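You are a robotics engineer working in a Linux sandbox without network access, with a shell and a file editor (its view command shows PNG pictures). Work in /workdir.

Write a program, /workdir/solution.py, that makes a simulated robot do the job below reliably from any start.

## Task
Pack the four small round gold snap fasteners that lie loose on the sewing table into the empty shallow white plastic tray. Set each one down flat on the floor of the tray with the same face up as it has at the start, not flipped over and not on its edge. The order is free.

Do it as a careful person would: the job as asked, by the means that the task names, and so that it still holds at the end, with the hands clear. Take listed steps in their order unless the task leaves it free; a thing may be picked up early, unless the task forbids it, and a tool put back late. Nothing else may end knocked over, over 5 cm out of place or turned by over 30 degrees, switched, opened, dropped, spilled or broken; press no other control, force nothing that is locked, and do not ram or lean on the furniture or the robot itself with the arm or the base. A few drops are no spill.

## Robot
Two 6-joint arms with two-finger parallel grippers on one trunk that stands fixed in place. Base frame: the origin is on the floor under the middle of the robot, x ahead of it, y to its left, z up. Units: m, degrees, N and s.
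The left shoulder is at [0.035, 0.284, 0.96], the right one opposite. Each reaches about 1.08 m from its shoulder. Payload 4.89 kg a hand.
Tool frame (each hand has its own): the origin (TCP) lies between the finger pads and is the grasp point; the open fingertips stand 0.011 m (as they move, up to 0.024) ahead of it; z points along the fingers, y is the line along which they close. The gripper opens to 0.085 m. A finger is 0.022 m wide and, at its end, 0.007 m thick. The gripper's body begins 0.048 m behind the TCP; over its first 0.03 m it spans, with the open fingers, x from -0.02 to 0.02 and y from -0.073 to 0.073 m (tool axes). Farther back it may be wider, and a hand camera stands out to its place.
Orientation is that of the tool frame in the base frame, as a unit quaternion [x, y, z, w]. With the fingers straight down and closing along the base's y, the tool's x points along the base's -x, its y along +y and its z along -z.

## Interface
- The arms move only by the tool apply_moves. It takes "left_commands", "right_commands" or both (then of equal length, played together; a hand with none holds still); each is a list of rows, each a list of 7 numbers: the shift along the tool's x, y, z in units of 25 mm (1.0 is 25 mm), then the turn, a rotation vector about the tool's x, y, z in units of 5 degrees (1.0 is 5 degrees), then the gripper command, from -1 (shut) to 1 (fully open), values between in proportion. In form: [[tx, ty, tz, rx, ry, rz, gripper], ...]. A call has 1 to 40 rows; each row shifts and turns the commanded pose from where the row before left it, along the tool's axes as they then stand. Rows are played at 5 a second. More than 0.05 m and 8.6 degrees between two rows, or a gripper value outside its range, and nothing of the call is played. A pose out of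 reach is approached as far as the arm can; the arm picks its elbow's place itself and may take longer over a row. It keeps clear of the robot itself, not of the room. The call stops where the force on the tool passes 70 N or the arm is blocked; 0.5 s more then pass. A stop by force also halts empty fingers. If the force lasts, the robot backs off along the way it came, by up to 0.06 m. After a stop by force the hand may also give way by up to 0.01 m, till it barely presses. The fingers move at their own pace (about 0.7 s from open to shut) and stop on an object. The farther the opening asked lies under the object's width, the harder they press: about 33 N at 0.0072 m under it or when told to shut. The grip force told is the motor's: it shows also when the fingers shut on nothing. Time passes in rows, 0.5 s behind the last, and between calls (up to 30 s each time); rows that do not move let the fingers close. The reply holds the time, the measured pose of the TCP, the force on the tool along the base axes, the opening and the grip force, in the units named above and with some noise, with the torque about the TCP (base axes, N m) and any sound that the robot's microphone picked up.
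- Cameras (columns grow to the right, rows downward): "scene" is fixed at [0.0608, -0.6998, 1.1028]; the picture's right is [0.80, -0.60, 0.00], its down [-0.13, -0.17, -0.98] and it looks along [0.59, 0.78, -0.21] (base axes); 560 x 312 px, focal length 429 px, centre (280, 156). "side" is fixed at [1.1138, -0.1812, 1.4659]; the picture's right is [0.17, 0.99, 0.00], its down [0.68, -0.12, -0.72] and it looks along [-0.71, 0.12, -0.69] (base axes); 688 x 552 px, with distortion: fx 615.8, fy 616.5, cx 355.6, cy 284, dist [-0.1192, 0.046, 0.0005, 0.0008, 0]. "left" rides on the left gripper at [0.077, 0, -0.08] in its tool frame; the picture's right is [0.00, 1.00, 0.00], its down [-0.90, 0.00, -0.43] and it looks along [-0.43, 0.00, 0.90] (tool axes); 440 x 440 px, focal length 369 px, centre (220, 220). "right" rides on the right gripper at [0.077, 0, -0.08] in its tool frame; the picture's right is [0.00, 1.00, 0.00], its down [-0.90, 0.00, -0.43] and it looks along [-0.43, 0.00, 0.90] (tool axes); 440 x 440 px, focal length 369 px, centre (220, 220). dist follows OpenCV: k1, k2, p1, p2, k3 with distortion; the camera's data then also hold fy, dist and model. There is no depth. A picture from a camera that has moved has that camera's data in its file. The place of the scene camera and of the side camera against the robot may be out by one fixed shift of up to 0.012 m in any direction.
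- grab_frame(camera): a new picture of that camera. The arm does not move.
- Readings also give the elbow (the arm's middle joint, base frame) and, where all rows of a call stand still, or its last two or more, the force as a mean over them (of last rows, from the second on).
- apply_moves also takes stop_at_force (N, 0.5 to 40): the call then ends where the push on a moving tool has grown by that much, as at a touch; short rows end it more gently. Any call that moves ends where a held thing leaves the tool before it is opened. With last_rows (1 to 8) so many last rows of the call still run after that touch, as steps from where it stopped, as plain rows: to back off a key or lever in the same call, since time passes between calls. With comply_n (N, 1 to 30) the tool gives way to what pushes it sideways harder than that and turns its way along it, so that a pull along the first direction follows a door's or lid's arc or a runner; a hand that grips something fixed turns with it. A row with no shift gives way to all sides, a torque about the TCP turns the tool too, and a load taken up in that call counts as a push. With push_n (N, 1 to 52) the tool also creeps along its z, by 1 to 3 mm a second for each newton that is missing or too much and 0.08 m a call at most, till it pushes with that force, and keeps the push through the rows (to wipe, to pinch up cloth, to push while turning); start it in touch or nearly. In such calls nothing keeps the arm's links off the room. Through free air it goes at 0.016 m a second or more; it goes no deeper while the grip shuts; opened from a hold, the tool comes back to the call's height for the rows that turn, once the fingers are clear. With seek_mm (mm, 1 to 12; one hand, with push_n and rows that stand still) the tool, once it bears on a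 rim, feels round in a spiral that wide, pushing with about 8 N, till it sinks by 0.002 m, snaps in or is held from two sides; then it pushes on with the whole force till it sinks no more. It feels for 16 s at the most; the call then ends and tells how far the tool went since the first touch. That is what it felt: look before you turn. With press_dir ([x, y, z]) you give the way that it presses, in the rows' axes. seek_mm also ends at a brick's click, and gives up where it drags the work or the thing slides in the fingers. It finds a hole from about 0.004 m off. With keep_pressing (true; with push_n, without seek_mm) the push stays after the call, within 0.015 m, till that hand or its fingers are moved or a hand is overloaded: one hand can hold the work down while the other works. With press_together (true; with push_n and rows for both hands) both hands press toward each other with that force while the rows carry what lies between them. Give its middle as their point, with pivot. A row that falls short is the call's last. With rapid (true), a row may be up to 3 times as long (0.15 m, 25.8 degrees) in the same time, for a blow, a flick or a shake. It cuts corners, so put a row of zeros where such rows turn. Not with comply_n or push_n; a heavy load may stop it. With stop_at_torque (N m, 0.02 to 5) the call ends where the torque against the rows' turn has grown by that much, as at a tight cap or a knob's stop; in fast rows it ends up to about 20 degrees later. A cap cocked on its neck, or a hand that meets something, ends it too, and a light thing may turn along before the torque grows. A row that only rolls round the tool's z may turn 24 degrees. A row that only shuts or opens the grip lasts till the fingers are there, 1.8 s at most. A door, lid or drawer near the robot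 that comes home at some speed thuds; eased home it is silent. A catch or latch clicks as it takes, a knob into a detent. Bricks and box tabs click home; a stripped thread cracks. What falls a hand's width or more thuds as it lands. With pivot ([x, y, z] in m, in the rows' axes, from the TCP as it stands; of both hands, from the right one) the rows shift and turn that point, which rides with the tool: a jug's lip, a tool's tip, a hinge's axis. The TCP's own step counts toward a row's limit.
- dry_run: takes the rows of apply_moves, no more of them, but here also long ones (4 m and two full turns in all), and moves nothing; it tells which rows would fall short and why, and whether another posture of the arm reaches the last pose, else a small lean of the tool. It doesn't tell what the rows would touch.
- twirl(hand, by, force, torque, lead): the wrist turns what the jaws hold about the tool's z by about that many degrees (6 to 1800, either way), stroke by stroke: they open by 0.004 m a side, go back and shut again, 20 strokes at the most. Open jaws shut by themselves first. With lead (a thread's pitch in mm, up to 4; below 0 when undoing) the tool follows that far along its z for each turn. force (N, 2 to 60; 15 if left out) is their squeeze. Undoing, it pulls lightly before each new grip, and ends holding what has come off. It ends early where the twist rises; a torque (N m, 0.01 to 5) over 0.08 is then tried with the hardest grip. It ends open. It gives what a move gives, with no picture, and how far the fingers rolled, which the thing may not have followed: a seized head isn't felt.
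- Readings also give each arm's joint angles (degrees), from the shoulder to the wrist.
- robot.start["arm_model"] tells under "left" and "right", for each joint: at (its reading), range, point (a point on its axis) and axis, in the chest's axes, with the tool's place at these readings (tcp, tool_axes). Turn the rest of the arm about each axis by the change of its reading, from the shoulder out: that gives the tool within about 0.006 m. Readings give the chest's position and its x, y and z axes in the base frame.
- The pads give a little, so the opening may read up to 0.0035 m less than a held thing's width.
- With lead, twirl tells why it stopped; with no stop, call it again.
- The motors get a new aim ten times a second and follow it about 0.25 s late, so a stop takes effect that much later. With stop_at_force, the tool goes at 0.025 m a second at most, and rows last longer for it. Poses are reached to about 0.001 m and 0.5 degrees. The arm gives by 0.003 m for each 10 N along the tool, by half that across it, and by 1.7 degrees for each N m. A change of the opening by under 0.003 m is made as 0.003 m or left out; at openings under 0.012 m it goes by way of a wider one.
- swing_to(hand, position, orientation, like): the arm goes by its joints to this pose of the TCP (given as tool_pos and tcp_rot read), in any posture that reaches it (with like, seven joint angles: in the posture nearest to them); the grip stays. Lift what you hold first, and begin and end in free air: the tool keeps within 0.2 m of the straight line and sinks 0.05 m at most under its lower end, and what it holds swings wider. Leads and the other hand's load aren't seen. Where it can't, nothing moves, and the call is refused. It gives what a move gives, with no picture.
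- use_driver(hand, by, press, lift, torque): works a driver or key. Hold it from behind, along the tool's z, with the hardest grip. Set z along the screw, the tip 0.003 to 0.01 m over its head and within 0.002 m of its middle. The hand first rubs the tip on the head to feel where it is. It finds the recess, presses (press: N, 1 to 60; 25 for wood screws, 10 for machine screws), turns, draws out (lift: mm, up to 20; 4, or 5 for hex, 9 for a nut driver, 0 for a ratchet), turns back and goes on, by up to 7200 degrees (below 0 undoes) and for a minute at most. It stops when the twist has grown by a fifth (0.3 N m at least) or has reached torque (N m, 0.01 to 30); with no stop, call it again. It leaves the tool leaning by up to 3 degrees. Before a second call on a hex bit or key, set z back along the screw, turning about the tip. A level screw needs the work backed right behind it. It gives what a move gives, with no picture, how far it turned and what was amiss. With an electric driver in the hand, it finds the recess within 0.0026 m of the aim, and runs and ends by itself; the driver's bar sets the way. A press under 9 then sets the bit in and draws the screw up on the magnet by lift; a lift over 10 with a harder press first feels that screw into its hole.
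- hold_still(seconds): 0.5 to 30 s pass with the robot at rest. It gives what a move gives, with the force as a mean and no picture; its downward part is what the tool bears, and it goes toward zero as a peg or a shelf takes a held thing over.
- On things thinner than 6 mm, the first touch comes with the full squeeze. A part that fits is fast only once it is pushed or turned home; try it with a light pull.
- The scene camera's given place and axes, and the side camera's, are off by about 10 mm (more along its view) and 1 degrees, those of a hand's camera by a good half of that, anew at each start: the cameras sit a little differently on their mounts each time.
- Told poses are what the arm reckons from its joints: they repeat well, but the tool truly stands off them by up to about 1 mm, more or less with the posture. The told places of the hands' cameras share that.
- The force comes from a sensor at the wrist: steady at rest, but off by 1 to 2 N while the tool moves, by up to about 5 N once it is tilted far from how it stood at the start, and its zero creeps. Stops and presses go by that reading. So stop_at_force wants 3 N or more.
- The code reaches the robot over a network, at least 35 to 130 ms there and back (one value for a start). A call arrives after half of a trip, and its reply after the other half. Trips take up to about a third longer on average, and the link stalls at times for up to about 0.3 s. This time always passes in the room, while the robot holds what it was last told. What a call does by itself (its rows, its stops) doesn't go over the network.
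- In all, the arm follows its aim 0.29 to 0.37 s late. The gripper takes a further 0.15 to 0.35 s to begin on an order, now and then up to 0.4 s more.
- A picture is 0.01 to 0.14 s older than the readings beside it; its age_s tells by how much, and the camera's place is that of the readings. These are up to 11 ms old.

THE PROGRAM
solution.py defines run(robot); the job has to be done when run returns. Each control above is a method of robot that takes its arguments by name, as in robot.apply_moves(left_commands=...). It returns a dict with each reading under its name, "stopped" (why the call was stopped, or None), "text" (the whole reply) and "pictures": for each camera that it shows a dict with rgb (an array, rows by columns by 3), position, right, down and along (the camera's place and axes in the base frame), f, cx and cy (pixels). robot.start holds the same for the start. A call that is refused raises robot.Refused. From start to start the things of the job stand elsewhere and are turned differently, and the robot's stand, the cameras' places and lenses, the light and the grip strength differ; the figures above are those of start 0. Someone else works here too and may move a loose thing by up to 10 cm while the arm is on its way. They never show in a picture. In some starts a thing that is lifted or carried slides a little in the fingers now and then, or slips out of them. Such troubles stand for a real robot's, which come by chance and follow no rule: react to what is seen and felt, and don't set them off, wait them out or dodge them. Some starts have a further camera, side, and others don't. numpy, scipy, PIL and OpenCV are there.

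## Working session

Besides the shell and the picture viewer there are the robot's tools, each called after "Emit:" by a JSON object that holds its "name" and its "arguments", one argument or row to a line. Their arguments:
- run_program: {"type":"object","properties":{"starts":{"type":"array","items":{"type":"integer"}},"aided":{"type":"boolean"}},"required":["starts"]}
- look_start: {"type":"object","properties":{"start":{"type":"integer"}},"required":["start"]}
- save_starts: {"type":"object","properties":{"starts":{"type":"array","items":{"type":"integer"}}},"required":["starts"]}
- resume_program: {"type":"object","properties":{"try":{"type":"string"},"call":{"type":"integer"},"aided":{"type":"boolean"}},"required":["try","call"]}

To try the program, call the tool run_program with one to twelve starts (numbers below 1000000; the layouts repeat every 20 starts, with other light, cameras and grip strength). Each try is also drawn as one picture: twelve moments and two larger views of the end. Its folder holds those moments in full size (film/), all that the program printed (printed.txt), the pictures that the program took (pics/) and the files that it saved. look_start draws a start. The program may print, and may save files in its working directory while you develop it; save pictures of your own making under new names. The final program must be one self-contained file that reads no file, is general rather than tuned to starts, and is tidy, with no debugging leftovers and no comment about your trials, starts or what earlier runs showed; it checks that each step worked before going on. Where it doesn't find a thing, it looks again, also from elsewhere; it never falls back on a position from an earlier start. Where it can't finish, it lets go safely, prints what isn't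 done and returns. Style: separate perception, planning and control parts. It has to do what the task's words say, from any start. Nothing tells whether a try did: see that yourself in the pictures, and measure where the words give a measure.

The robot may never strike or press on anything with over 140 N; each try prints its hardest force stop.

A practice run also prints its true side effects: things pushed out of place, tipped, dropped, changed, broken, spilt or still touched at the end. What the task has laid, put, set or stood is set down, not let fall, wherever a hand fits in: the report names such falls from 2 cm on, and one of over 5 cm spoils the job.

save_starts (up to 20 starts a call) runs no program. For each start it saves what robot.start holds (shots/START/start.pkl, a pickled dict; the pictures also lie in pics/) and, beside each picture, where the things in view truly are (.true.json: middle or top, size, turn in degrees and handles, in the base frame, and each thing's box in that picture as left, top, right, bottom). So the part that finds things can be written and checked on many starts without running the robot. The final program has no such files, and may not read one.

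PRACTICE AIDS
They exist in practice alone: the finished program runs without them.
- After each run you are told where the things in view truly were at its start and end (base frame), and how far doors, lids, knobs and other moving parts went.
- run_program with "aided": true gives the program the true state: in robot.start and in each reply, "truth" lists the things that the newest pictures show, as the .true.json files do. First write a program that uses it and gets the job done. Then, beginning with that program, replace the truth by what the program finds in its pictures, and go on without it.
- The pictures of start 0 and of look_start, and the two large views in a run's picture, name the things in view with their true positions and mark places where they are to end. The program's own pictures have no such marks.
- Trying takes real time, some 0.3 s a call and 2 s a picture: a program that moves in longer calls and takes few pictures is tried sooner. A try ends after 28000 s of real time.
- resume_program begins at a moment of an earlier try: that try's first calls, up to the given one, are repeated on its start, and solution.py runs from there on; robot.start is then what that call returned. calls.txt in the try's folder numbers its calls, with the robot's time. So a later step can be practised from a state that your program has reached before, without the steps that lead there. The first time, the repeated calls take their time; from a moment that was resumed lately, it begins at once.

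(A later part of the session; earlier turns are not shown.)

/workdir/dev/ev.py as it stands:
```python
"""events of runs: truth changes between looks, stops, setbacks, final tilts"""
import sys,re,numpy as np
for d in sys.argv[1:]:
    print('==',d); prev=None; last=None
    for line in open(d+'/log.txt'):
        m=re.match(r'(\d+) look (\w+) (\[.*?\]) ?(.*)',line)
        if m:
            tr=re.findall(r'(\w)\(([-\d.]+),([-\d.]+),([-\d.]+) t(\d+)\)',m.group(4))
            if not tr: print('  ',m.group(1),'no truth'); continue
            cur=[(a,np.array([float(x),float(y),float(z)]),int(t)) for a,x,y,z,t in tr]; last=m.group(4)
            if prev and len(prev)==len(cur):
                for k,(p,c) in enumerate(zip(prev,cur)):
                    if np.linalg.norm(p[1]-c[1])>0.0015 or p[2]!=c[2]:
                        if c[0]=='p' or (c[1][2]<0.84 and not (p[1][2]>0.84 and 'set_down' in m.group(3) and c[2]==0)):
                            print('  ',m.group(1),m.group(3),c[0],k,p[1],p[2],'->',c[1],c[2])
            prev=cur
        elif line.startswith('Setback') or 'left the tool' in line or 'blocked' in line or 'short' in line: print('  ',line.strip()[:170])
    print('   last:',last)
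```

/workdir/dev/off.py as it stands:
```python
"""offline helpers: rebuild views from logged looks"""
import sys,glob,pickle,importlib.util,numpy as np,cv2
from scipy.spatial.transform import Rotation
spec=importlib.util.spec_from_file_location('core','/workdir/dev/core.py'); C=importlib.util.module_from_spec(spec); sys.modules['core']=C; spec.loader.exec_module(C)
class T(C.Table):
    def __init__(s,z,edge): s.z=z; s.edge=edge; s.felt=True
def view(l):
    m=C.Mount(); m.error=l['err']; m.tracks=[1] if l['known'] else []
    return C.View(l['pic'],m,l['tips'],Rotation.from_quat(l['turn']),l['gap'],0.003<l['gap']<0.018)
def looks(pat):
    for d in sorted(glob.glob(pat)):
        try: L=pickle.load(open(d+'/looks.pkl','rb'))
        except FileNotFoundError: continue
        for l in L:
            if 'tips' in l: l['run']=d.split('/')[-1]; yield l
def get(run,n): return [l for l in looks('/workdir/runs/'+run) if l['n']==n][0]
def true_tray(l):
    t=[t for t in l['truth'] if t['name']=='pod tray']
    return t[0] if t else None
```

Emit:
{"name": "run_program", "arguments": {
  "starts": [9,10,11,12,13,14],
  "aided": true
}}

```text
start 9: the program ran to its end; ended at 254 s after 134 calls; force stops 0; side effects: none; picture: runs/007_start9/film.png
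truly, at the start (base frame, m): snap fastener middle [0.563, -0.113, 0.802], turned -107.0 degrees; pod tray top [0.67, 0.047, 0.804], turned 128.0 degrees; snap fastener middle [0.71, -0.221, 0.802], turned -44.0 degrees; snap fastener middle [0.488, 0.22, 0.802], turned -161.0 degrees; snap fastener middle [0.707, 0.328, 0.802], turned 119.0 degrees; sewing machine stitch length dial middle [0.914, 0.354, 1.015], turned to 60.0 degrees (shut 0.0, open 120.0); pincushion middle [0.792, 0.313, 0.831], turned 95.0 degrees; sewing machine run button middle [0.919, 0.354, 0.91], slid to -0.0 (shut 0.0, open 0.004); pod tray middle [0.67, 0.047, 0.817], turned 128.0 degrees; sewing machine power switch middle [0.879, 0.371, 0.838], slid to 0.0 (shut 0.0, open 0.018); quilted coaster middle [0.794, 0.464, 0.802], turned 95.0 degrees; sewing machine hand wheel middle [0.984, 0.297, 1.015], turned to -0.0 degrees (shut 0.0, open 360.0); leather tab middle [0.811, 0.214, 0.801], turned -175.0 degrees; snap press lever middle [0.887, 0.07, 1.08], turned to -0.0 degrees (shut 0.0, open 40.0); little wreath middle [0.88, -0.221, 0.811], turned 95.0 degrees; sewing machine middle [0.966, 0.499, 0.943], turned -85.0 degrees
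truly, at the end (base frame, m): snap fastener middle [0.638, 0.057, 0.806], turned -84.0 degrees; pod tray top [0.67, 0.047, 0.804], turned 128.0 degrees; snap fastener middle [0.668, 0.081, 0.806], turned -14.0 degrees; snap fastener middle [0.671, 0.014, 0.806], turned -130.0 degrees; snap fastener middle [0.7, 0.035, 0.806], turned 141.0 degrees; quilted coaster middle [0.794, 0.464, 0.802], turned 95.0 degrees
truly, parts that move: sewing machine stitch length dial turns from 0 (shut) to 120 (open) degrees: 60 at the start, 60 to 60 on the way, 60 at the end; sewing machine run button slides from 0 (shut) to 4 (open) mm: -0 at the start, -0 to -0 on the way, -0 at the end; sewing machine power switch slides from 0 (shut) to 18 (open) mm: 0 at the start, 0 to 0 on the way, 0 at the end; sewing machine hand wheel turns from 0 (shut) to 360 (open) degrees: -0 at the start, -0 to -0 on the way, -0 at the end; snap press lever turns from 0 (shut) to 40 (open) degrees: -0 at the start, -0 to -0 on the way, -0 at the end; snap press ram slides from 0 (shut) to 60 (open) mm: -0 at the start, -0 to -0 on the way, -0 at the end; glue gun stand switch slides from 0 (shut) to 18 (open) mm: 0 at the start, 0 to 0 on the way, 0 at the end; glue gun trigger slides from 0 (shut) to 12 (open) mm: -0 at the start, -0 to -0 on the way, -0 at the end
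Setback: a snap isn't where it was
All snaps lie in the tray.

start 10: the program ran to its end; ended at 286 s after 153 calls; force stops 0; side effects: none; picture: runs/007_start10/film.png
truly, at the start (base frame, m): snap fastener middle [0.633, -0.273, 0.802], turned 143.0 degrees; pod tray top [0.588, 0.228, 0.804], turned -78.0 degrees; snap fastener middle [0.778, -0.044, 0.802], turned 73.0 degrees; snap fastener middle [0.629, 0.385, 0.802], turned -67.0 degrees; snap fastener middle [0.599, 0.495, 0.802], turned -180.0 degrees; pod tray middle [0.588, 0.228, 0.817], turned -78.0 degrees; snap press lever middle [0.924, 0.1, 1.08], turned to -0.0 degrees (shut 0.0, open 40.0)
truly, at the end (base frame, m): snap fastener middle [0.573, 0.197, 0.806], turned 120.0 degrees; pod tray top [0.588, 0.228, 0.804], turned -78.0 degrees; snap fastener middle [0.6, 0.256, 0.806], turned 71.0 degrees; snap fastener middle [0.563, 0.25, 0.806], turned -67.0 degrees; snap fastener middle [0.61, 0.204, 0.806], turned -179.0 degrees; pod tray middle [0.588, 0.228, 0.817], turned -78.0 degrees
truly, parts that move: snap press lever turns from 0 (shut) to 40 (open) degrees: -0 at the start, -0 to -0 on the way, -0 at the end; snap press ram slides from 0 (shut) to 60 (open) mm: -0 at the start, -0 to -0 on the way, -0 at the end; sewing machine hand wheel turns from 0 (shut) to 360 (open) degrees: -0 at the start, -0 to -0 on the way, -0 at the end; sewing machine power switch slides from 0 (shut) to 18 (open) mm: 0 at the start, 0 to 0 on the way, 0 at the end; sewing machine run button slides from 0 (shut) to 4 (open) mm: -0 at the start, -0 to -0 on the way, -0 at the end; sewing machine stitch length dial turns from 0 (shut) to 120 (open) degrees: 60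 at the start, 60 to 60 on the way, 60 at the end
Setback: a snap slipped out of the fingers
Setback: a snap slipped out of the fingers
All snaps lie in the tray.

start 11: the program ran to its end; ended at 248 s after 128 calls; force stops 0; side effects: none; picture: runs/007_start11/film.png
truly, at the start (base frame, m): snap fastener middle [0.511, -0.294, 0.802], turned 83.0 degrees; pod tray top [0.653, -0.009, 0.804], turned 2.0 degrees; snap fastener middle [0.693, -0.226, 0.802], turned -43.0 degrees; snap fastener middle [0.539, 0.253, 0.802], turned -69.0 degrees; snap fastener middle [0.477, 0.198, 0.802], turned -169.0 degrees; pincushion middle [0.782, 0.246, 0.831], turned 93.0 degrees; quilted coaster middle [0.79, 0.396, 0.802], turned 93.0 degrees; sewing machine power switch middle [0.872, 0.3, 0.838], slid to 0.0 (shut 0.0, open 0.018); leather tab middle [0.797, 0.146, 0.801], turned -177.0 degrees; quilted coaster middle [0.783, 0.536, 0.802], turned 93.0 degrees; sewing machine middle [0.964, 0.425, 0.943], turned -87.0 degrees; snap press lever middle [0.868, 0.0, 1.08], turned to -0.0 degrees (shut 0.0, open 40.0); pod tray middle [0.653, -0.009, 0.817], turned 2.0 degrees; snap press ram middle [0.885, 0.0, 0.938], slid to -0.0 (shut 0.0, open 0.06); thimble middle [0.743, 0.634, 0.811], turned 93.0 degrees; gift bow middle [0.816, -0.423, 0.811], turned 93.0 degrees
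truly, at the end (base frame, m): snap fastener middle [0.684, 0.012, 0.806], turned 8.0 degrees; pod tray top [0.653, -0.009, 0.804], turned 2.0 degrees; snap fastener middle [0.624, 0.008, 0.806], turned -118.0 degrees; snap fastener middle [0.626, -0.027, 0.806], turned -144.0 degrees; snap fastener middle [0.679, -0.026, 0.806], turned 117.0 degrees; thimble middle [0.743, 0.634, 0.811], turned 93.0 degrees; quilted coaster middle [0.783, 0.536, 0.802], turned 93.0 degrees; quilted coaster middle [0.79, 0.396, 0.802], turned 93.0 degrees
truly, parts that move: sewing machine power switch slides from 0 (shut) to 18 (open) mm: 0 at the start, 0 to 0 on the way, 0 at the end; snap press lever turns from 0 (shut) to 40 (open) degrees: -0 at the start, -0 to -0 on the way, -0 at the end; snap press ram slides from 0 (shut) to 60 (open) mm: -0 at the start, -0 to -0 on the way, -0 at the end
All snaps lie in the tray.

start 12: the program ran to its end; ended at 406 s after 202 calls; force stops 0; side effects: none; picture: runs/007_start12/film.png
truly, at the start (base frame, m): snap fastener middle [0.702, -0.143, 0.802], turned 46.0 degrees; pod tray top [0.68, -0.026, 0.804], turned 10.0 degrees; snap fastener middle [0.641, -0.148, 0.802], turned -159.0 degrees; snap fastener middle [0.535, -0.002, 0.802], turned 115.0 degrees; snap fastener middle [0.616, 0.31, 0.802], turned -108.0 degrees; pod tray middle [0.68, -0.026, 0.817], turned 10.0 degrees; pincushion middle [0.863, 0.187, 0.831], turned 85.0 degrees; leather tab middle [0.864, 0.086, 0.801], turned 175.0 degrees; sewing machine stitch length dial middle [0.991, 0.205, 1.015], turned to 60.0 degrees (shut 0.0, open 120.0); quilted coaster middle [0.892, 0.335, 0.802], turned 85.0 degrees; snap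 press lever middle [0.913, -0.069, 1.08], turned to -0.0 degrees (shut 0.0, open 40.0); sewing machine power switch middle [0.96, 0.228, 0.838], slid to 0.0 (shut 0.0, open 0.018); sewing machine run button middle [0.996, 0.205, 0.91], slid to -0.0 (shut 0.0, open 0.004); snap press ram middle [0.93, -0.07, 0.938], slid to -0.0 (shut 0.0, open 0.06)
truly, at the end (base frame, m): snap fastener middle [0.697, -0.005, 0.806], turned -3.0 degrees; pod tray top [0.68, -0.026, 0.804], turned 10.0 degrees; snap fastener middle [0.709, -0.038, 0.806], turned 136.0 degrees; snap fastener middle [0.65, -0.013, 0.806], turned 45.0 degrees; snap fastener middle [0.655, -0.048, 0.806], turned 137.0 degrees; gift bow middle [0.802, -0.48, 0.811], turned 85.0 degrees
truly, parts that move: sewing machine stitch length dial turns from 0 (shut) to 120 (open) degrees: 60 at the start, 60 to 60 on the way, 60 at the end; snap press lever turns from 0 (shut) to 40 (open) degrees: -0 at the start, -0 to -0 on the way, -0 at the end; sewing machine power switch slides from 0 (shut) to 18 (open) mm: 0 at the start, 0 to 0 on the way, 0 at the end; sewing machine run button slides from 0 (shut) to 4 (open) mm: -0 at the start, -0 to -0 on the way, -0 at the end; snap press ram slides from 0 (shut) to 60 (open) mm: -0 at the start, -0 to -0 on the way, -0 at the end; glue gun stand switch slides from 0 (shut) to 18 (open) mm: 0 at the start, 0 to 0 on the way, 0 at the end; sewing machine hand wheel turns from 0 (shut) to 360 (open) degrees: -0 at the start, -0 to -0 on the way, -0 at the end
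Setback: a snap slipped out of the fingers
All snaps lie in the tray.

start 13: the program ran to its end; ended at 266 s after 143 calls; force stops 0; side effects: none; picture: runs/007_start13/film.png
truly, at the start (base frame, m): snap fastener middle [0.616, -0.259, 0.802], turned 12.0 degrees; pod tray top [0.625, -0.027, 0.804], turned -140.0 degrees; snap fastener middle [0.729, -0.278, 0.802], turned -110.0 degrees; snap fastener middle [0.62, 0.2, 0.802], turned 105.0 degrees; snap fastener middle [0.616, 0.238, 0.802], turned -26.0 degrees; gift bow middle [0.828, -0.419, 0.811], turned 90.0 degrees; pod tray middle [0.625, -0.027, 0.817], turned -140.0 degrees; little wreath middle [0.869, -0.289, 0.811], turned 90.0 degrees; pincushion middle [0.832, 0.251, 0.831], turned 90.0 degrees; leather tab middle [0.841, 0.151, 0.801], turned 180.0 degrees; snap press lever middle [0.903, 0.0, 1.08], turned to -0.0 degrees (shut 0.0, open 40.0); calico remnant middle [0.905, -0.549, 0.801], its own corners [[1.035, -0.654, 0.801], [1.04, -0.454, 0.801], [0.782, -0.448, 0.801], [0.777, -0.648, 0.801]], 100% lying open; sewing machine stitch length dial middle [0.957, 0.28, 1.015], turned to 60.0 degrees (shut 0.0, open 120.0); snap press ram middle [0.92, 0.0, 0.938], slid to -0.0 (shut 0.0, open 0.06)
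truly, at the end (base frame, m): snap fastener middle [0.635, 0.003, 0.806], turned -18.0 degrees; pod tray top [0.625, -0.027, 0.804], turned -140.0 degrees; snap fastener middle [0.661, -0.017, 0.806], turned -148.0 degrees; snap fastener middle [0.592, -0.03, 0.806], turned 70.0 degrees; snap fastener middle [0.615, -0.058, 0.806], turned -15.0 degrees
truly, parts that move: snap press lever turns from 0 (shut) to 40 (open) degrees: -0 at the start, -0 to -0 on the way, -0 at the end; sewing machine stitch length dial turns from 0 (shut) to 120 (open) degrees: 60 at the start, 60 to 60 on the way, 60 at the end; snap press ram slides from 0 (shut) to 60 (open) mm: -0 at the start, -0 to -0 on the way, -0 at the end; glue gun trigger slides from 0 (shut) to 12 (open) mm: -0 at the start, -0 to -0 on the way, -0 at the end; sewing machine power switch slides from 0 (shut) to 18 (open) mm: 0 at the start, 0 to 0 on the way, 0 at the end; sewing machine hand wheel turns from 0 (shut) to 360 (open) degrees: -0 at the start, -0 to -0 on the way, -0 at the end
Setback: the fingers didn't shut on the snap
Setback: a snap isn't where it was
All snaps lie in the tray.

start 14: the program ran to its end; ended at 285 s after 152 calls; force stops 0; side effects: none; picture: runs/007_start14/film.png
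truly, at the start (base frame, m): snap fastener middle [0.706, -0.318, 0.802], turned -96.0 degrees; pod tray top [0.625, 0.043, 0.804], turned 88.0 degrees; snap fastener middle [0.595, -0.12, 0.802], turned 84.0 degrees; snap fastener middle [0.722, 0.236, 0.802], turned 132.0 degrees; snap fastener middle [0.712, 0.45, 0.802], turned 50.0 degrees; pod tray middle [0.625, 0.043, 0.817], turned 88.0 degrees; little wreath middle [0.851, -0.296, 0.811], turned 89.0 degrees; snap press lever middle [0.892, -0.007, 1.08], turned to -0.0 degrees (shut 0.0, open 40.0); gift bow middle [0.808, -0.425, 0.811], turned 89.0 degrees; snap press ram middle [0.909, -0.007, 0.938], slid to -0.0 (shut 0.0, open 0.06); pincushion middle [0.825, 0.245, 0.831], turned 89.0 degrees
truly, at the end (base frame, m): pod tray top [0.625, 0.043, 0.804], turned 88.0 degrees; snap fastener middle [0.64, 0.077, 0.806], turned 83.0 degrees; snap fastener middle [0.603, 0.018, 0.806], turned 132.0 degrees; snap fastener middle [0.64, 0.016, 0.806], turned 51.0 degrees
truly, parts that move: snap press lever turns from 0 (shut) to 40 (open) degrees: -0 at the start, -0 to -0 on the way, -0 at the end; snap press ram slides from 0 (shut) to 60 (open) mm: -0 at the start, -0 to -0 on the way, -0 at the end; glue gun stand switch slides from 0 (shut) to 18 (open) mm: 0 at the start, 0 to 0 on the way, 0 at the end; glue gun trigger slides from 0 (shut) to 12 (open) mm: -0 at the start, -0 to -0 on the way, -0 at the end; sewing machine power switch slides from 0 (shut) to 18 (open) mm: 0 at the start, 0 to 0 on the way, 0 at the end; sewing machine run button slides from 0 (shut) to 4 (open) mm: -0 at the start, -0 to -0 on the way, -0 at the end; sewing machine stitch length dial turns from 0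 (shut) to 120 (open) degrees: 60 at the start, 60 to 60 on the way, 60 at the end; sewing machine hand wheel turns from 0 (shut) to 360 (open) degrees: -0 at the start, -0 to -0 on the way, -0 at the end
Setback: the fingers didn't shut on the snap
Setback: a snap isn't where it was
Setback: a snap slipped out of the fingers
All snaps lie in the tray.
```

```bash
cd /workdir && python3 dev/ev.py runs/007_start*; cd dev; python3 evalp.py '/workdir/runs/007*' tsa 2>&1 | cut -c1-260 | grep -v "err'"
```

```text
== runs/007_start10
   29 68.0 right 29 [0.6132, 0.0509, 0.8693] gap 0.0 15.9 F [0.0, -0.1, -0.2] stopped in row 17 (right hand): the held thing left the tool; the comm
   31 ['look_at', 'search', 'check_hold'] s 0 [ 0.633 -0.273  0.802] 0 -> [ 0.616 -0.013  0.802] 0
   Setback: a snap slipped out of the fingers
   97 192.8 left 13 [0.6001, 0.0668, 0.8694] gap 0.0 17.7 F [0.2, -0.4, 0.3] stopped in row 6 (left hand): the held thing left the tool; the comman
   99 ['look_at', 'search', 'check_hold'] s 0 [ 0.616 -0.013  0.802] 0 -> [0.61  0.014 0.802] 0
   Setback: a snap slipped out of the fingers
   last: s(0.573,0.197,0.806 t0) s(0.600,0.256,0.806 t0) s(0.563,0.250,0.806 t0) s(0.610,0.204,0.806 t0) p(0.588,0.228,0.817 t0)
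== runs/007_start11
   last: s(0.684,0.012,0.806 t0) s(0.624,0.008,0.806 t0) s(0.626,-0.027,0.806 t0) s(0.679,-0.026,0.806 t0) p(0.653,-0.009,0.817 t0)
== runs/007_start12
   109 211.8 left 20 [0.6567, -0.0489, 0.8696] gap 0.0 31.0 F [0.1, 1.0, 0.2] stopped in row 20 (left hand): the held thing left the tool; the comma
   111 ['look_at', 'search', 'check_hold'] s 3 [0.616 0.31  0.802] 0 -> [ 0.629 -0.066  0.806] 180
   Setback: a snap slipped out of the fingers
   134 ['set_down', 'lay', 'turn_over'] s 3 [ 0.629 -0.066  0.806] 180 -> [0.59  0.188 0.802] 180
   155 ['set_down', 'lay', 'turn_over'] s 3 [0.59  0.188 0.802] 180 -> [0.591 0.195 0.807] 90
   176 ['set_down', 'lay', 'turn_over'] s 3 [0.591 0.195 0.807] 90 -> [0.592 0.205 0.802] 0
   last: s(0.697,-0.005,0.806 t0) s(0.709,-0.038,0.806 t0) s(0.650,-0.013,0.806 t0) s(0.655,-0.048,0.806 t0) p(0.680,-0.026,0.817 t0)
== runs/007_start13
   Setback: the fingers didn't shut on the snap
   57 ['look_at_tray', 'work', 'run'] s 0 [ 0.616 -0.259  0.802] 0 -> [ 0.566 -0.238  0.802] 0
   Setback: a snap isn't where it was
   last: s(0.635,0.003,0.806 t0) s(0.661,-0.017,0.806 t0) s(0.592,-0.030,0.806 t0) s(0.615,-0.058,0.806 t0) p(0.625,-0.027,0.817 t0)
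== runs/007_start14
   Setback: the fingers didn't shut on the snap
   31 ['sight', 'examine', 'advance'] s 0 [ 0.706 -0.318  0.802] 0 -> [ 0.742 -0.408  0.802] 0
   Setback: a snap isn't where it was
   41 82.2 right 27 [0.712, -0.2706, 0.8699] gap 0.0 27.6 F [0.2, 0.4, -0.1] stopped in row 10 (right hand): the held thing left the tool; the comm
   Setback: a snap slipped out of the fingers
   last: s(0.605,0.070,0.806 t0) s(0.640,0.077,0.806 t0) s(0.603,0.018,0.806 t0) s(0.640,0.016,0.806 t0) p(0.625,0.043,0.817 t0)
== runs/007_start9
   50 ['sight', 'examine', 'advance'] s 0 [ 0.563 -0.113  0.802] 0 -> [ 0.612 -0.136  0.802] 0
   Setback: a snap isn't where it was
   last: s(0.638,0.057,0.806 t0) s(0.668,0.081,0.806 t0) s(0.671,0.014,0.806 t0) s(0.700,0.035,0.806 t0) p(0.670,0.047,0.817 t0)
('tray', 'close', 0, 'cover') 164 [0.943 0.983 1.04  1.118 1.168]
('tray', 'close', 0, 'misfit') 97 [0.043 0.046 0.057 0.088 0.118]
('tray', 'close', 0, 'relief') 97 [0.053 0.062 0.091 0.136 0.148]
('tray', 'close', 180, 'cover') 3 [1.007 1.008 1.013 1.018 1.018]
('tray', 'far', 0, 'cover') 79 [0.926 0.941 0.988 1.037 1.056]
('tray', 'far', 180, 'cover') 3 [0.981 0.982 0.982 0.993 0.995]
('wood', 'close', 0, 'cover') 18 [1.053 1.068 1.144 1.228 1.23 ]
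('wood', 'close', 0, 'misfit') 18 [0.057 0.057 0.101 0.143 0.149]
('wood', 'close', 0, 'relief') 18 [0.073 0.075 0.108 0.147 0.157]
('wood', 'close', 180, 'cover') 4 [1.122 1.125 1.147 1.159 1.16 ]
('wood', 'close', 180, 'misfit') 4 [0.054 0.055 0.065 0.076 0.077]
('wood', 'close', 180, 'relief') 4 [0.009 0.009 0.011 0.012 0.012]
('wood', 'close', 90, 'cover') 4 [0.496 0.539 0.792 0.86  0.87 ]
('wood', 'close', 90, 'misfit') 4 [0.082 0.082 0.089 0.123 0.129]
('wood', 'close', 90, 'relief') 4 [0.154 0.161 0.207 0.232 0.235]
('wood', 'far', 0, 'cover') 28 [1.048 1.057 1.151 1.208 1.232]
('wood', 'far', 180, 'cover') 1 [1.098 1.098 1.098 1.098 1.098]
('wood', 'far', 90, 'cover') 1 [0.465 0.465 0.465 0.465 0.465]
support 31 [0.865 0.946 1.    1.    1.   ]
time 252 [0.051 0.059 0.149 0.313 0.355]
trayerr 31 [0.    0.001 0.001 0.003 0.004]
0 bad
```

Emit:
{"name": "run_program", "arguments": {
  "starts": [15,16,17,18,19,22],
  "aided": true
}}

```text
start 15: the program ran to its end; ended at 243 s after 126 calls; force stops 0; side effects: none; picture: runs/008_start15/film.png
truly, at the start (base frame, m): snap fastener middle [0.696, -0.234, 0.802], turned 113.0 degrees; pod tray top [0.607, 0.032, 0.804], turned -70.0 degrees; snap fastener middle [0.676, -0.171, 0.802], turned 105.0 degrees; snap fastener middle [0.665, 0.313, 0.802], turned -73.0 degrees; snap fastener middle [0.673, 0.169, 0.802], turned -3.0 degrees; little wreath middle [0.825, -0.281, 0.811], turned 92.0 degrees; snap press lever middle [0.847, 0.01, 1.08], turned to -0.0 degrees (shut 0.0, open 40.0); gift bow middle [0.79, -0.412, 0.811], turned 92.0 degrees; pod tray middle [0.607, 0.032, 0.817], turned -70.0 degrees; snap press ram middle [0.864, 0.011, 0.938], slid to -0.0 (shut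 0.0, open 0.06); pincushion middle [0.765, 0.258, 0.831], turned 92.0 degrees; sewing machine stitch length dial middle [0.889, 0.292, 1.015], turned to 60.0 degrees (shut 0.0, open 120.0); glue gun stand switch middle [0.982, -0.19, 0.833], slid to 0.0 (shut 0.0, open 0.018); quilted coaster middle [0.774, 0.408, 0.802], turned 92.0 degrees; leather tab middle [0.778, 0.158, 0.801], turned -178.0 degrees
truly, at the end (base frame, m): snap fastener middle [0.615, 0.058, 0.806], turned 120.0 degrees; pod tray top [0.607, 0.032, 0.804], turned -70.0 degrees; snap fastener middle [0.633, 0.012, 0.806], turned 124.0 degrees; snap fastener middle [0.598, -0.001, 0.806], turned -59.0 degrees; snap fastener middle [0.58, 0.051, 0.806], turned 4.0 degrees; quilted coaster middle [0.769, 0.548, 0.802], turned 92.0 degrees; quilted coaster middle [0.774, 0.408, 0.802], turned 92.0 degrees; gift bow middle [0.79, -0.412, 0.811], turned 92.0 degrees
truly, parts that move: snap press lever turns from 0 (shut) to 40 (open) degrees: -0 at the start, -0 to -0 on the way, -0 at the end; snap press ram slides from 0 (shut) to 60 (open) mm: -0 at the start, -0 to -0 on the way, -0 at the end; sewing machine stitch length dial turns from 0 (shut) to 120 (open) degrees: 60 at the start, 60 to 60 on the way, 60 at the end; glue gun stand switch slides from 0 (shut) to 18 (open) mm: 0 at the start, 0 to 0 on the way, 0 at the end; sewing machine power switch slides from 0 (shut) to 18 (open) mm: 0 at the start, 0 to 0 on the way, 0 at the end; sewing machine run button slides from 0 (shut) to 4 (open) mm: -0 at the start, -0 to -0 on the way, -0 at the end; sewing machine hand wheel turns from 0 (shut) to 360 (open) degrees: -0 at the start, -0 to -0 on the way, -0 at the end
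All snaps lie in the tray.

start 16: the program ran to its end; ended at 265 s after 129 calls; force stops 0; side effects: none; picture: runs/008_start16/film.png
truly, at the start (base frame, m): snap fastener middle [0.477, -0.444, 0.802], turned 64.0 degrees; pod tray top [0.673, -0.195, 0.804], turned 85.0 degrees; snap fastener middle [0.454, -0.183, 0.802], turned -122.0 degrees; snap fastener middle [0.515, 0.201, 0.802], turned 38.0 degrees; snap fastener middle [0.624, 0.256, 0.802], turned 8.0 degrees; pincushion middle [0.788, 0.117, 0.831], turned 85.0 degrees; little wreath middle [0.784, -0.424, 0.811], turned 85.0 degrees; gift bow middle [0.734, -0.55, 0.811], turned 85.0 degrees; sewing machine stitch length dial middle [0.915, 0.137, 1.015], turned to 60.0 degrees (shut 0.0, open 120.0); leather tab middle [0.79, 0.017, 0.801], turned 175.0 degrees; pod tray middle [0.673, -0.195, 0.817], turned 85.0 degrees; snap press lever middle [0.84, -0.138, 1.08], turned to -0.0 degrees (shut 0.0, open 40.0); quilted coaster middle [0.815, 0.266, 0.802], turned 85.0 degrees; sewing machine power switch middle [0.884, 0.16, 0.838], slid to 0.0 (shut 0.0, open 0.018); snap press ram middle [0.857, -0.139, 0.938], slid to -0.0 (shut 0.0, open 0.06); sewing machine hand wheel middle [0.975, 0.069, 1.015], turned to -0.0 degrees (shut 0.0, open 360.0)
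truly, at the end (base frame, m): snap fastener middle [0.685, -0.224, 0.806], turned 66.0 degrees; pod tray top [0.673, -0.195, 0.804], turned 85.0 degrees; snap fastener middle [0.656, -0.167, 0.806], turned -116.0 degrees; snap fastener middle [0.694, -0.165, 0.806], turned 38.0 degrees; snap fastener middle [0.648, -0.22, 0.806], turned 8.0 degrees; gift bow middle [0.734, -0.55, 0.811], turned 85.0 degrees; little wreath middle [0.784, -0.424, 0.811], turned 85.0 degrees
truly, parts that move: sewing machine stitch length dial turns from 0 (shut) to 120 (open) degrees: 60 at the start, 60 to 60 on the way, 60 at the end; snap press lever turns from 0 (shut) to 40 (open) degrees: -0 at the start, -0 to -0 on the way, -0 at the end; sewing machine power switch slides from 0 (shut) to 18 (open) mm: 0 at the start, 0 to 0 on the way, 0 at the end; snap press ram slides from 0 (shut) to 60 (open) mm: -0 at the start, -0 to -0 on the way, -0 at the end; sewing machine hand wheel turns from 0 (shut) to 360 (open) degrees: -0 at the start, -0 to -0 on the way, -0 at the end; glue gun stand switch slides from 0 (shut) to 18 (open) mm: 0 at the start, 0 to 0 on the way, 0 at the end
All snaps lie in the tray.

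start 17: the program ran to its end; ended at 263 s after 141 calls; force stops 0; side effects: none; picture: runs/008_start17/film.png
truly, at the start (base frame, m): snap fastener middle [0.504, -0.125, 0.802], turned -38.0 degrees; pod tray top [0.612, -0.03, 0.804], turned -13.0 degrees; snap fastener middle [0.718, -0.148, 0.802], turned -124.0 degrees; snap fastener middle [0.657, 0.264, 0.802], turned -56.0 degrees; snap fastener middle [0.725, -0.06, 0.802], turned 74.0 degrees; pod tray middle [0.612, -0.03, 0.817], turned -13.0 degrees; snap press lever middle [0.879, -0.14, 1.08], turned to -0.0 degrees (shut 0.0, open 40.0); pincushion middle [0.833, 0.117, 0.831], turned 84.0 degrees; little wreath middle [0.815, -0.424, 0.811], turned 84.0 degrees; quilted coaster middle [0.864, 0.264, 0.802], turned 84.0 degrees; snap press ram middle [0.896, -0.142, 0.938], slid to -0.0 (shut 0.0, open 0.06); leather tab middle [0.832, 0.016, 0.801], turned 174.0 degrees; sewing machine stitch length dial middle [0.961, 0.133, 1.015], turned to 60.0 degrees (shut 0.0, open 120.0); gift bow middle [0.761, -0.549, 0.811], turned 84.0 degrees; sewing machine power switch middle [0.93, 0.156, 0.838], slid to 0.0 (shut 0.0, open 0.018); sewing machine run button middle [0.966, 0.132, 0.91], slid to -0.0 (shut 0.0, open 0.004)
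truly, at the end (base frame, m): snap fastener middle [0.639, -0.017, 0.806], turned 30.0 degrees; pod tray top [0.612, -0.03, 0.804], turned -13.0 degrees; snap fastener middle [0.59, -0.006, 0.806], turned -135.0 degrees; snap fastener middle [0.581, -0.04, 0.806], turned 11.0 degrees; snap fastener middle [0.634, -0.055, 0.806], turned 135.0 degrees; gift bow middle [0.761, -0.549, 0.811], turned 84.0 degrees
truly, parts that move: snap press lever turns from 0 (shut) to 40 (open) degrees: -0 at the start, -0 to -0 on the way, -0 at the end; snap press ram slides from 0 (shut) to 60 (open) mm: -0 at the start, -0 to -0 on the way, -0 at the end; sewing machine stitch length dial turns from 0 (shut) to 120 (open) degrees: 60 at the start, 60 to 60 on the way, 60 at the end; sewing machine power switch slides from 0 (shut) to 18 (open) mm: 0 at the start, 0 to 0 on the way, 0 at the end; sewing machine run button slides from 0 (shut) to 4 (open) mm: -0 at the start, -0 to -0 on the way, -0 at the end; sewing machine hand wheel turns from 0 (shut) to 360 (open) degrees: -0 at the start, -0 to -0 on the way, -0 at the end
Setback: the fingers didn't shut on the snap
Setback: a snap isn't where it was
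All snaps lie in the tray.

start 18: the program ran to its end; ended at 271 s after 138 calls; force stops 0; side effects: none; picture: runs/008_start18/film.png
truly, at the start (base frame, m): snap fastener middle [0.7, -0.357, 0.802], turned 24.0 degrees; pod tray top [0.609, 0.172, 0.804], turned -98.0 degrees; snap fastener middle [0.699, -0.047, 0.802], turned 82.0 degrees; snap fastener middle [0.715, -0.005, 0.802], turned 37.0 degrees; snap fastener middle [0.703, 0.113, 0.802], turned 79.0 degrees; pod tray middle [0.609, 0.172, 0.817], turned -98.0 degrees; little wreath middle [0.838, -0.316, 0.811], turned 89.0 degrees; snap press lever middle [0.877, -0.027, 1.08], turned to -0.0 degrees (shut 0.0, open 40.0); pincushion middle [0.809, 0.225, 0.831], turned 89.0 degrees; gift bow middle [0.795, -0.445, 0.811], turned 89.0 degrees; leather tab middle [0.817, 0.125, 0.801], turned 179.0 degrees; snap press ram middle [0.894, -0.027, 0.938], slid to -0.0 (shut 0.0, open 0.06); sewing machine stitch length dial middle [0.935, 0.252, 1.015], turned to 60.0 degrees (shut 0.0, open 120.0); quilted coaster middle [0.827, 0.374, 0.802], turned 89.0 degrees
truly, at the end (base frame, m): snap fastener middle [0.631, 0.198, 0.806], turned 30.0 degrees; pod tray top [0.609, 0.172, 0.804], turned -98.0 degrees; snap fastener middle [0.593, 0.202, 0.806], turned 82.0 degrees; snap fastener middle [0.623, 0.143, 0.806], turned 37.0 degrees; snap fastener middle [0.586, 0.149, 0.806], turned 79.0 degrees; gift bow middle [0.795, -0.445, 0.811], turned 89.0 degrees; thimble middle [0.797, 0.615, 0.811], turned 89.0 degrees
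truly, parts that move: snap press lever turns from 0 (shut) to 40 (open) degrees: -0 at the start, -0 to -0 on the way, -0 at the end; snap press ram slides from 0 (shut) to 60 (open) mm: -0 at the start, -0 to -0 on the way, -0 at the end; sewing machine stitch length dial turns from 0 (shut) to 120 (open) degrees: 60 at the start, 60 to 60 on the way, 60 at the end; sewing machine power switch slides from 0 (shut) to 18 (open) mm: 0 at the start, 0 to 0 on the way, 0 at the end; sewing machine run button slides from 0 (shut) to 4 (open) mm: -0 at the start, -0 to -0 on the way, -0 at the end; sewing machine hand wheel turns from 0 (shut) to 360 (open) degrees: -0 at the start, -0 to -0 on the way, -0 at the end
Setback: the fingers didn't shut on the snap
Setback: a snap isn't where it was
All snaps lie in the tray.

start 19: the program ran to its end; ended at 243 s after 125 calls; force stops 0; side effects: none; picture: runs/008_start19/film.png
truly, at the start (base frame, m): snap fastener middle [0.632, -0.116, 0.802], turned 140.0 degrees; pod tray top [0.621, 0.009, 0.804], turned 29.0 degrees; snap fastener middle [0.692, -0.332, 0.802], turned -1.0 degrees; snap fastener middle [0.631, 0.237, 0.802], turned 119.0 degrees; snap fastener middle [0.539, 0.205, 0.802], turned -6.0 degrees; sewing machine stitch length dial middle [0.92, 0.219, 1.015], turned to 60.0 degrees (shut 0.0, open 120.0); pincushion middle [0.793, 0.194, 0.831], turned 88.0 degrees; snap press lever middle [0.858, -0.059, 1.08], turned to -0.0 degrees (shut 0.0, open 40.0); sewing machine run button middle [0.925, 0.219, 0.91], slid to -0.0 (shut 0.0, open 0.004); sewing machine power switch middle [0.887, 0.241, 0.838], slid to 0.0 (shut 0.0, open 0.018); leather tab middle [0.8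, 0.093, 0.801], turned 178.0 degrees; quilted coaster middle [0.814, 0.343, 0.802], turned 88.0 degrees; snap press ram middle [0.875, -0.059, 0.938], slid to -0.0 (shut 0.0, open 0.06); little wreath middle [0.815, -0.347, 0.811], turned 88.0 degrees; sewing machine hand wheel middle [0.982, 0.154, 1.015], turned to -0.0 degrees (shut 0.0, open 360.0); pod tray middle [0.621, 0.009, 0.817], turned 29.0 degrees
truly, at the end (base frame, m): snap fastener middle [0.589, 0.011, 0.806], turned 118.0 degrees; pod tray top [0.621, 0.009, 0.804], turned 29.0 degrees; snap fastener middle [0.642, 0.03, 0.806], turned -54.0 degrees; snap fastener middle [0.656, 0.002, 0.806], turned 51.0 degrees; snap fastener middle [0.605, -0.02, 0.806], turned -58.0 degrees; gift bow middle [0.771, -0.476, 0.811], turned 88.0 degrees; thimble middle [0.787, 0.584, 0.811], turned 88.0 degrees
truly, parts that move: sewing machine stitch length dial turns from 0 (shut) to 120 (open) degrees: 60 at the start, 60 to 60 on the way, 60 at the end; snap press lever turns from 0 (shut) to 40 (open) degrees: -0 at the start, -0 to -0 on the way, -0 at the end; sewing machine run button slides from 0 (shut) to 4 (open) mm: -0 at the start, -0 to -0 on the way, -0 at the end; sewing machine power switch slides from 0 (shut) to 18 (open) mm: 0 at the start, 0 to 0 on the way, 0 at the end; snap press ram slides from 0 (shut) to 60 (open) mm: -0 at the start, -0 to -0 on the way, -0 at the end; sewing machine hand wheel turns from 0 (shut) to 360 (open) degrees: -0 at the start, -0 to -0 on the way, -0 at the end; glue gun stand switch slides from 0 (shut) to 18 (open) mm: 0 at the start, 0 to 0 on the way, 0 at the end
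All snaps lie in the tray.

start 22: the program ran to its end; ended at 248 s after 126 calls; force stops 0; side effects: none; picture: runs/008_start22/film.png
truly, at the start (base frame, m): snap fastener middle [0.514, -0.092, 0.802], turned 25.0 degrees; pod tray top [0.509, 0.021, 0.804], turned -87.0 degrees; snap fastener middle [0.648, -0.222, 0.802], turned -110.0 degrees; snap fastener middle [0.575, 0.452, 0.802], turned 50.0 degrees; snap fastener middle [0.611, 0.225, 0.802], turned 65.0 degrees; sewing machine stitch length dial middle [0.863, 0.367, 1.015], turned to 60.0 degrees (shut 0.0, open 120.0); sewing machine run button middle [0.868, 0.368, 0.91], slid to -0.0 (shut 0.0, open 0.004); pincushion middle [0.742, 0.325, 0.831], turned 96.0 degrees; quilted coaster middle [0.742, 0.476, 0.802], turned 96.0 degrees; sewing machine hand wheel middle [0.934, 0.311, 1.015], turned to -0.0 degrees (shut 0.0, open 360.0); sewing machine power switch middle [0.828, 0.384, 0.838], slid to 0.0 (shut 0.0, open 0.018); sewing machine middle [0.914, 0.513, 0.943], turned -84.0 degrees; snap press lever middle [0.839, 0.083, 1.08], turned to -0.0 degrees (shut 0.0, open 40.0); little wreath middle [0.834, -0.208, 0.811], turned 96.0 degrees; pod tray middle [0.509, 0.021, 0.817], turned -87.0 degrees; quilted coaster middle [0.728, 0.615, 0.802], turned 96.0 degrees
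truly, at the end (base frame, m): snap fastener middle [0.487, 0.047, 0.806], turned 111.0 degrees; pod tray top [0.509, 0.021, 0.804], turned -87.0 degrees; snap fastener middle [0.529, 0.049, 0.806], turned -111.0 degrees; snap fastener middle [0.527, -0.006, 0.806], turned 50.0 degrees; snap fastener middle [0.489, -0.007, 0.806], turned 66.0 degrees; quilted coaster middle [0.742, 0.476, 0.802], turned 96.0 degrees; quilted coaster middle [0.728, 0.615, 0.802], turned 96.0 degrees; sewing machine stitch length dial middle [0.863, 0.367, 1.015], turned to 60.0 degrees (shut 0.0, open 120.0); thimble middle [0.683, 0.711, 0.811], turned 96.0 degrees; thread spool middle [0.918, 0.473, 1.096], turned 96.0 degrees; pincushion middle [0.742, 0.325, 0.831], turned 96.0 degrees
truly, parts that move: sewing machine stitch length dial turns from 0 (shut) to 120 (open) degrees: 60 at the start, 60 to 60 on the way, 60 at the end; sewing machine run button slides from 0 (shut) to 4 (open) mm: -0 at the start, -0 to -0 on the way, -0 at the end; sewing machine hand wheel turns from 0 (shut) to 360 (open) degrees: -0 at the start, -0 to -0 on the way, -0 at the end; sewing machine power switch slides from 0 (shut) to 18 (open) mm: 0 at the start, 0 to 0 on the way, 0 at the end; snap press lever turns from 0 (shut) to 40 (open) degrees: -0 at the start, -0 to -0 on the way, -0 at the end; snap press ram slides from 0 (shut) to 60 (open) mm: -0 at the start, -0 to -0 on the way, -0 at the end; glue gun stand switch slides from 0 (shut) to 18 (open) mm: 0 at the start, 0 to 0 on the way, 0 at the end; sewing machine bobbin slide plate slides from 0 (shut) to 40 (open) mm: 0 at the start, 0 to 0 on the way, 0 at the end
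All snaps lie in the tray.
```

```bash
cd /workdir && python3 dev/ev.py runs/008_start* | cut -c1-170; cp dev/core.py solution.py; cp dev/core.py dev/core_v3.py; cd dev; python3 evalp.py '/workdir/runs/008*' tsa 2>&1 | cut -c1-260 | grep -v "err'"
```

```text
== runs/008_start15
   last: s(0.615,0.058,0.806 t0) s(0.633,0.012,0.806 t0) s(0.598,-0.001,0.806 t0) s(0.580,0.051,0.806 t0) p(0.607,0.032,0.817 t0)
== runs/008_start16
   last: s(0.685,-0.224,0.806 t0) s(0.656,-0.167,0.806 t0) s(0.694,-0.165,0.806 t0) s(0.648,-0.220,0.806 t0) p(0.673,-0.195,0.817 t0)
== runs/008_start17
   Setback: the fingers didn't shut on the snap
   57 ['look_at_tray', 'work', 'run'] s 1 [ 0.718 -0.148  0.802] 0 -> [ 0.646 -0.124  0.802] 0
   Setback: a snap isn't where it was
   last: s(0.639,-0.017,0.806 t0) s(0.590,-0.006,0.806 t0) s(0.581,-0.040,0.806 t0) s(0.634,-0.055,0.806 t0) p(0.612,-0.030,0.817 t0)
== runs/008_start18
   Setback: the fingers didn't shut on the snap
   31 ['sight', 'examine', 'advance'] s 0 [ 0.7   -0.357  0.802] 0 -> [ 0.703 -0.258  0.802] 0
   Setback: a snap isn't where it was
   last: s(0.631,0.198,0.806 t0) s(0.593,0.202,0.806 t0) s(0.623,0.143,0.806 t0) s(0.586,0.149,0.806 t0) p(0.609,0.172,0.817 t0)
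== runs/008_start19
   last: s(0.589,0.011,0.806 t0) s(0.642,0.030,0.806 t0) s(0.656,0.002,0.806 t0) s(0.605,-0.020,0.806 t0) p(0.621,0.009,0.817 t0)
== runs/008_start22
   last: s(0.487,0.047,0.806 t0) s(0.529,0.049,0.806 t0) s(0.527,-0.006,0.806 t0) s(0.489,-0.007,0.806 t0) p(0.509,0.021,0.817 t0)
('tray', 'close', 0, 'cover') 176 [0.966 0.987 1.047 1.128 1.167]
('tray', 'close', 0, 'misfit') 96 [0.043 0.045 0.058 0.074 0.082]
('tray', 'close', 0, 'relief') 96 [0.033 0.048 0.083 0.125 0.151]
('tray', 'far', 0, 'cover') 65 [0.939 0.951 0.99  1.036 1.148]
('wood', 'close', 0, 'cover') 21 [1.041 1.046 1.118 1.25  1.264]
('wood', 'close', 0, 'misfit') 16 [0.06  0.062 0.084 0.157 0.168]
('wood', 'close', 0, 'relief') 16 [0.072 0.073 0.092 0.131 0.134]
('wood', 'far', 0, 'cover') 23 [1.031 1.053 1.126 1.182 1.212]
support 25 [0.828 0.859 1.    1.    1.   ]
time 210 [0.089 0.091 0.145 0.154 0.158]
trayerr 25 [0.    0.001 0.002 0.003 0.003]
0 bad
```

Emit:
{"name": "run_program", "arguments": {
  "starts": [41,43]
}}

```text
start 41: the program ran to its end; ended at 248 s after 125 calls; force stops 0; side effects: none; picture: runs/009_start41/film.png
truly, at the start (base frame, m): snap fastener middle [0.717, -0.337, 0.802], turned 141.0 degrees; pod tray top [0.685, -0.011, 0.804], turned 73.0 degrees; snap fastener middle [0.684, -0.404, 0.802], turned -28.0 degrees; snap fastener middle [0.65, 0.128, 0.802], turned -32.0 degrees; snap fastener middle [0.743, 0.349, 0.802], turned 31.0 degrees; gift bow middle [0.813, -0.466, 0.811], turned 87.0 degrees; little wreath middle [0.859, -0.338, 0.811], turned 87.0 degrees; pod tray middle [0.685, -0.011, 0.817], turned 73.0 degrees; pincushion middle [0.847, 0.203, 0.831], turned 87.0 degrees; leather tab middle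 [0.852, 0.103, 0.801], turned 177.0 degrees; snap press lever middle [0.907, -0.05, 1.08], turned to -0.0 degrees (shut 0.0, open 40.0); quilted coaster middle [0.87, 0.352, 0.802], turned 87.0 degrees; sewing machine stitch length dial middle [0.974, 0.226, 1.015], turned to 60.0 degrees (shut 0.0, open 120.0); sewing machine power switch middle [0.942, 0.248, 0.838], slid to 0.0 (shut 0.0, open 0.018); snap press ram middle [0.924, -0.051, 0.938], slid to -0.0 (shut 0.0, open 0.06); sewing machine run button middle [0.979, 0.226, 0.91], slid to -0.0 (shut 0.0, open 0.004)
truly, at the end (base frame, m): snap fastener middle [0.675, 0.021, 0.806], turned 134.0 degrees; pod tray top [0.685, -0.011, 0.804], turned 73.0 degrees; snap fastener middle [0.714, 0.0, 0.806], turned -28.0 degrees; snap fastener middle [0.659, -0.031, 0.806], turned -9.0 degrees; snap fastener middle [0.694, -0.042, 0.806], turned 12.0 degrees; gift bow middle [0.813, -0.466, 0.811], turned 87.0 degrees
truly, parts that move: snap press lever turns from 0 (shut) to 40 (open) degrees: -0 at the start, -0 to -0 on the way, -0 at the end; sewing machine stitch length dial turns from 0 (shut) to 120 (open) degrees: 60 at the start, 60 to 60 on the way, 60 at the end; sewing machine power switch slides from 0 (shut) to 18 (open) mm: 0 at the start, 0 to 0 on the way, 0 at the end; snap press ram slides from 0 (shut) to 60 (open) mm: -0 at the start, -0 to -0 on the way, -0 at the end; sewing machine run button slides from 0 (shut) to 4 (open) mm: -0 at the start, -0 to -0 on the way, -0 at the end; glue gun stand switch slides from 0 (shut) to 18 (open) mm: 0 at the start, 0 to 0 on the way, 0 at the end; glue gun trigger slides from 0 (shut) to 12 (open) mm: -0 at the start, -0 to -0 on the way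, -0 at the end; sewing machine hand wheel turns from 0 (shut) to 360 (open) degrees: -0 at the start, -0 to -0 on the way, -0 at the end
All snaps lie in the tray.

start 43: the program ran to its end; ended at 253 s after 127 calls; force stops 0; side effects: none; picture: runs/009_start43/film.png
truly, at the start (base frame, m): snap fastener middle [0.67, -0.311, 0.802], turned 152.0 degrees; pod tray top [0.66, -0.162, 0.804], turned 98.0 degrees; snap fastener middle [0.704, -0.378, 0.802], turned -66.0 degrees; snap fastener middle [0.769, 0.128, 0.802], turned -162.0 degrees; snap fastener middle [0.593, 0.135, 0.802], turned -66.0 degrees; gift bow middle [0.781, -0.511, 0.811], turned 84.0 degrees; pod tray middle [0.66, -0.162, 0.817], turned 98.0 degrees; snap press lever middle [0.898, -0.101, 1.08], turned to -0.0 degrees (shut 0.0, open 40.0); little wreath middle [0.834, -0.386, 0.811], turned 84.0 degrees; pincushion middle [0.853, 0.155, 0.831], turned 84.0 degrees; leather tab middle [0.852, 0.055, 0.801], turned 174.0 degrees; snap press ram middle [0.915, -0.103, 0.938], slid to -0.0 (shut 0.0, open 0.06); sewing machine stitch length dial middle [0.981, 0.171, 1.015], turned to 60.0 degrees (shut 0.0, open 120.0)
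truly, at the end (base frame, m): snap fastener middle [0.644, -0.192, 0.806], turned 154.0 degrees; pod tray top [0.661, -0.162, 0.804], turned 98.0 degrees; snap fastener middle [0.68, -0.187, 0.806], turned -66.0 degrees; snap fastener middle [0.634, -0.139, 0.806], turned -159.0 degrees; snap fastener middle [0.666, -0.147, 0.806], turned -67.0 degrees; gift bow middle [0.781, -0.511, 0.811], turned 84.0 degrees
truly, parts that move: snap press lever turns from 0 (shut) to 40 (open) degrees: -0 at the start, -0 to -0 on the way, -0 at the end; snap press ram slides from 0 (shut) to 60 (open) mm: -0 at the start, -0 to -0 on the way, -0 at the end; sewing machine stitch length dial turns from 0 (shut) to 120 (open) degrees: 60 at the start, 60 to 60 on the way, 60 at the end; sewing machine power switch slides from 0 (shut) to 18 (open) mm: 0 at the start, 0 to 0 on the way, 0 at the end; sewing machine hand wheel turns from 0 (shut) to 360 (open) degrees: -0 at the start, -0 to -0 on the way, -0 at the end
All snaps lie in the tray.
```

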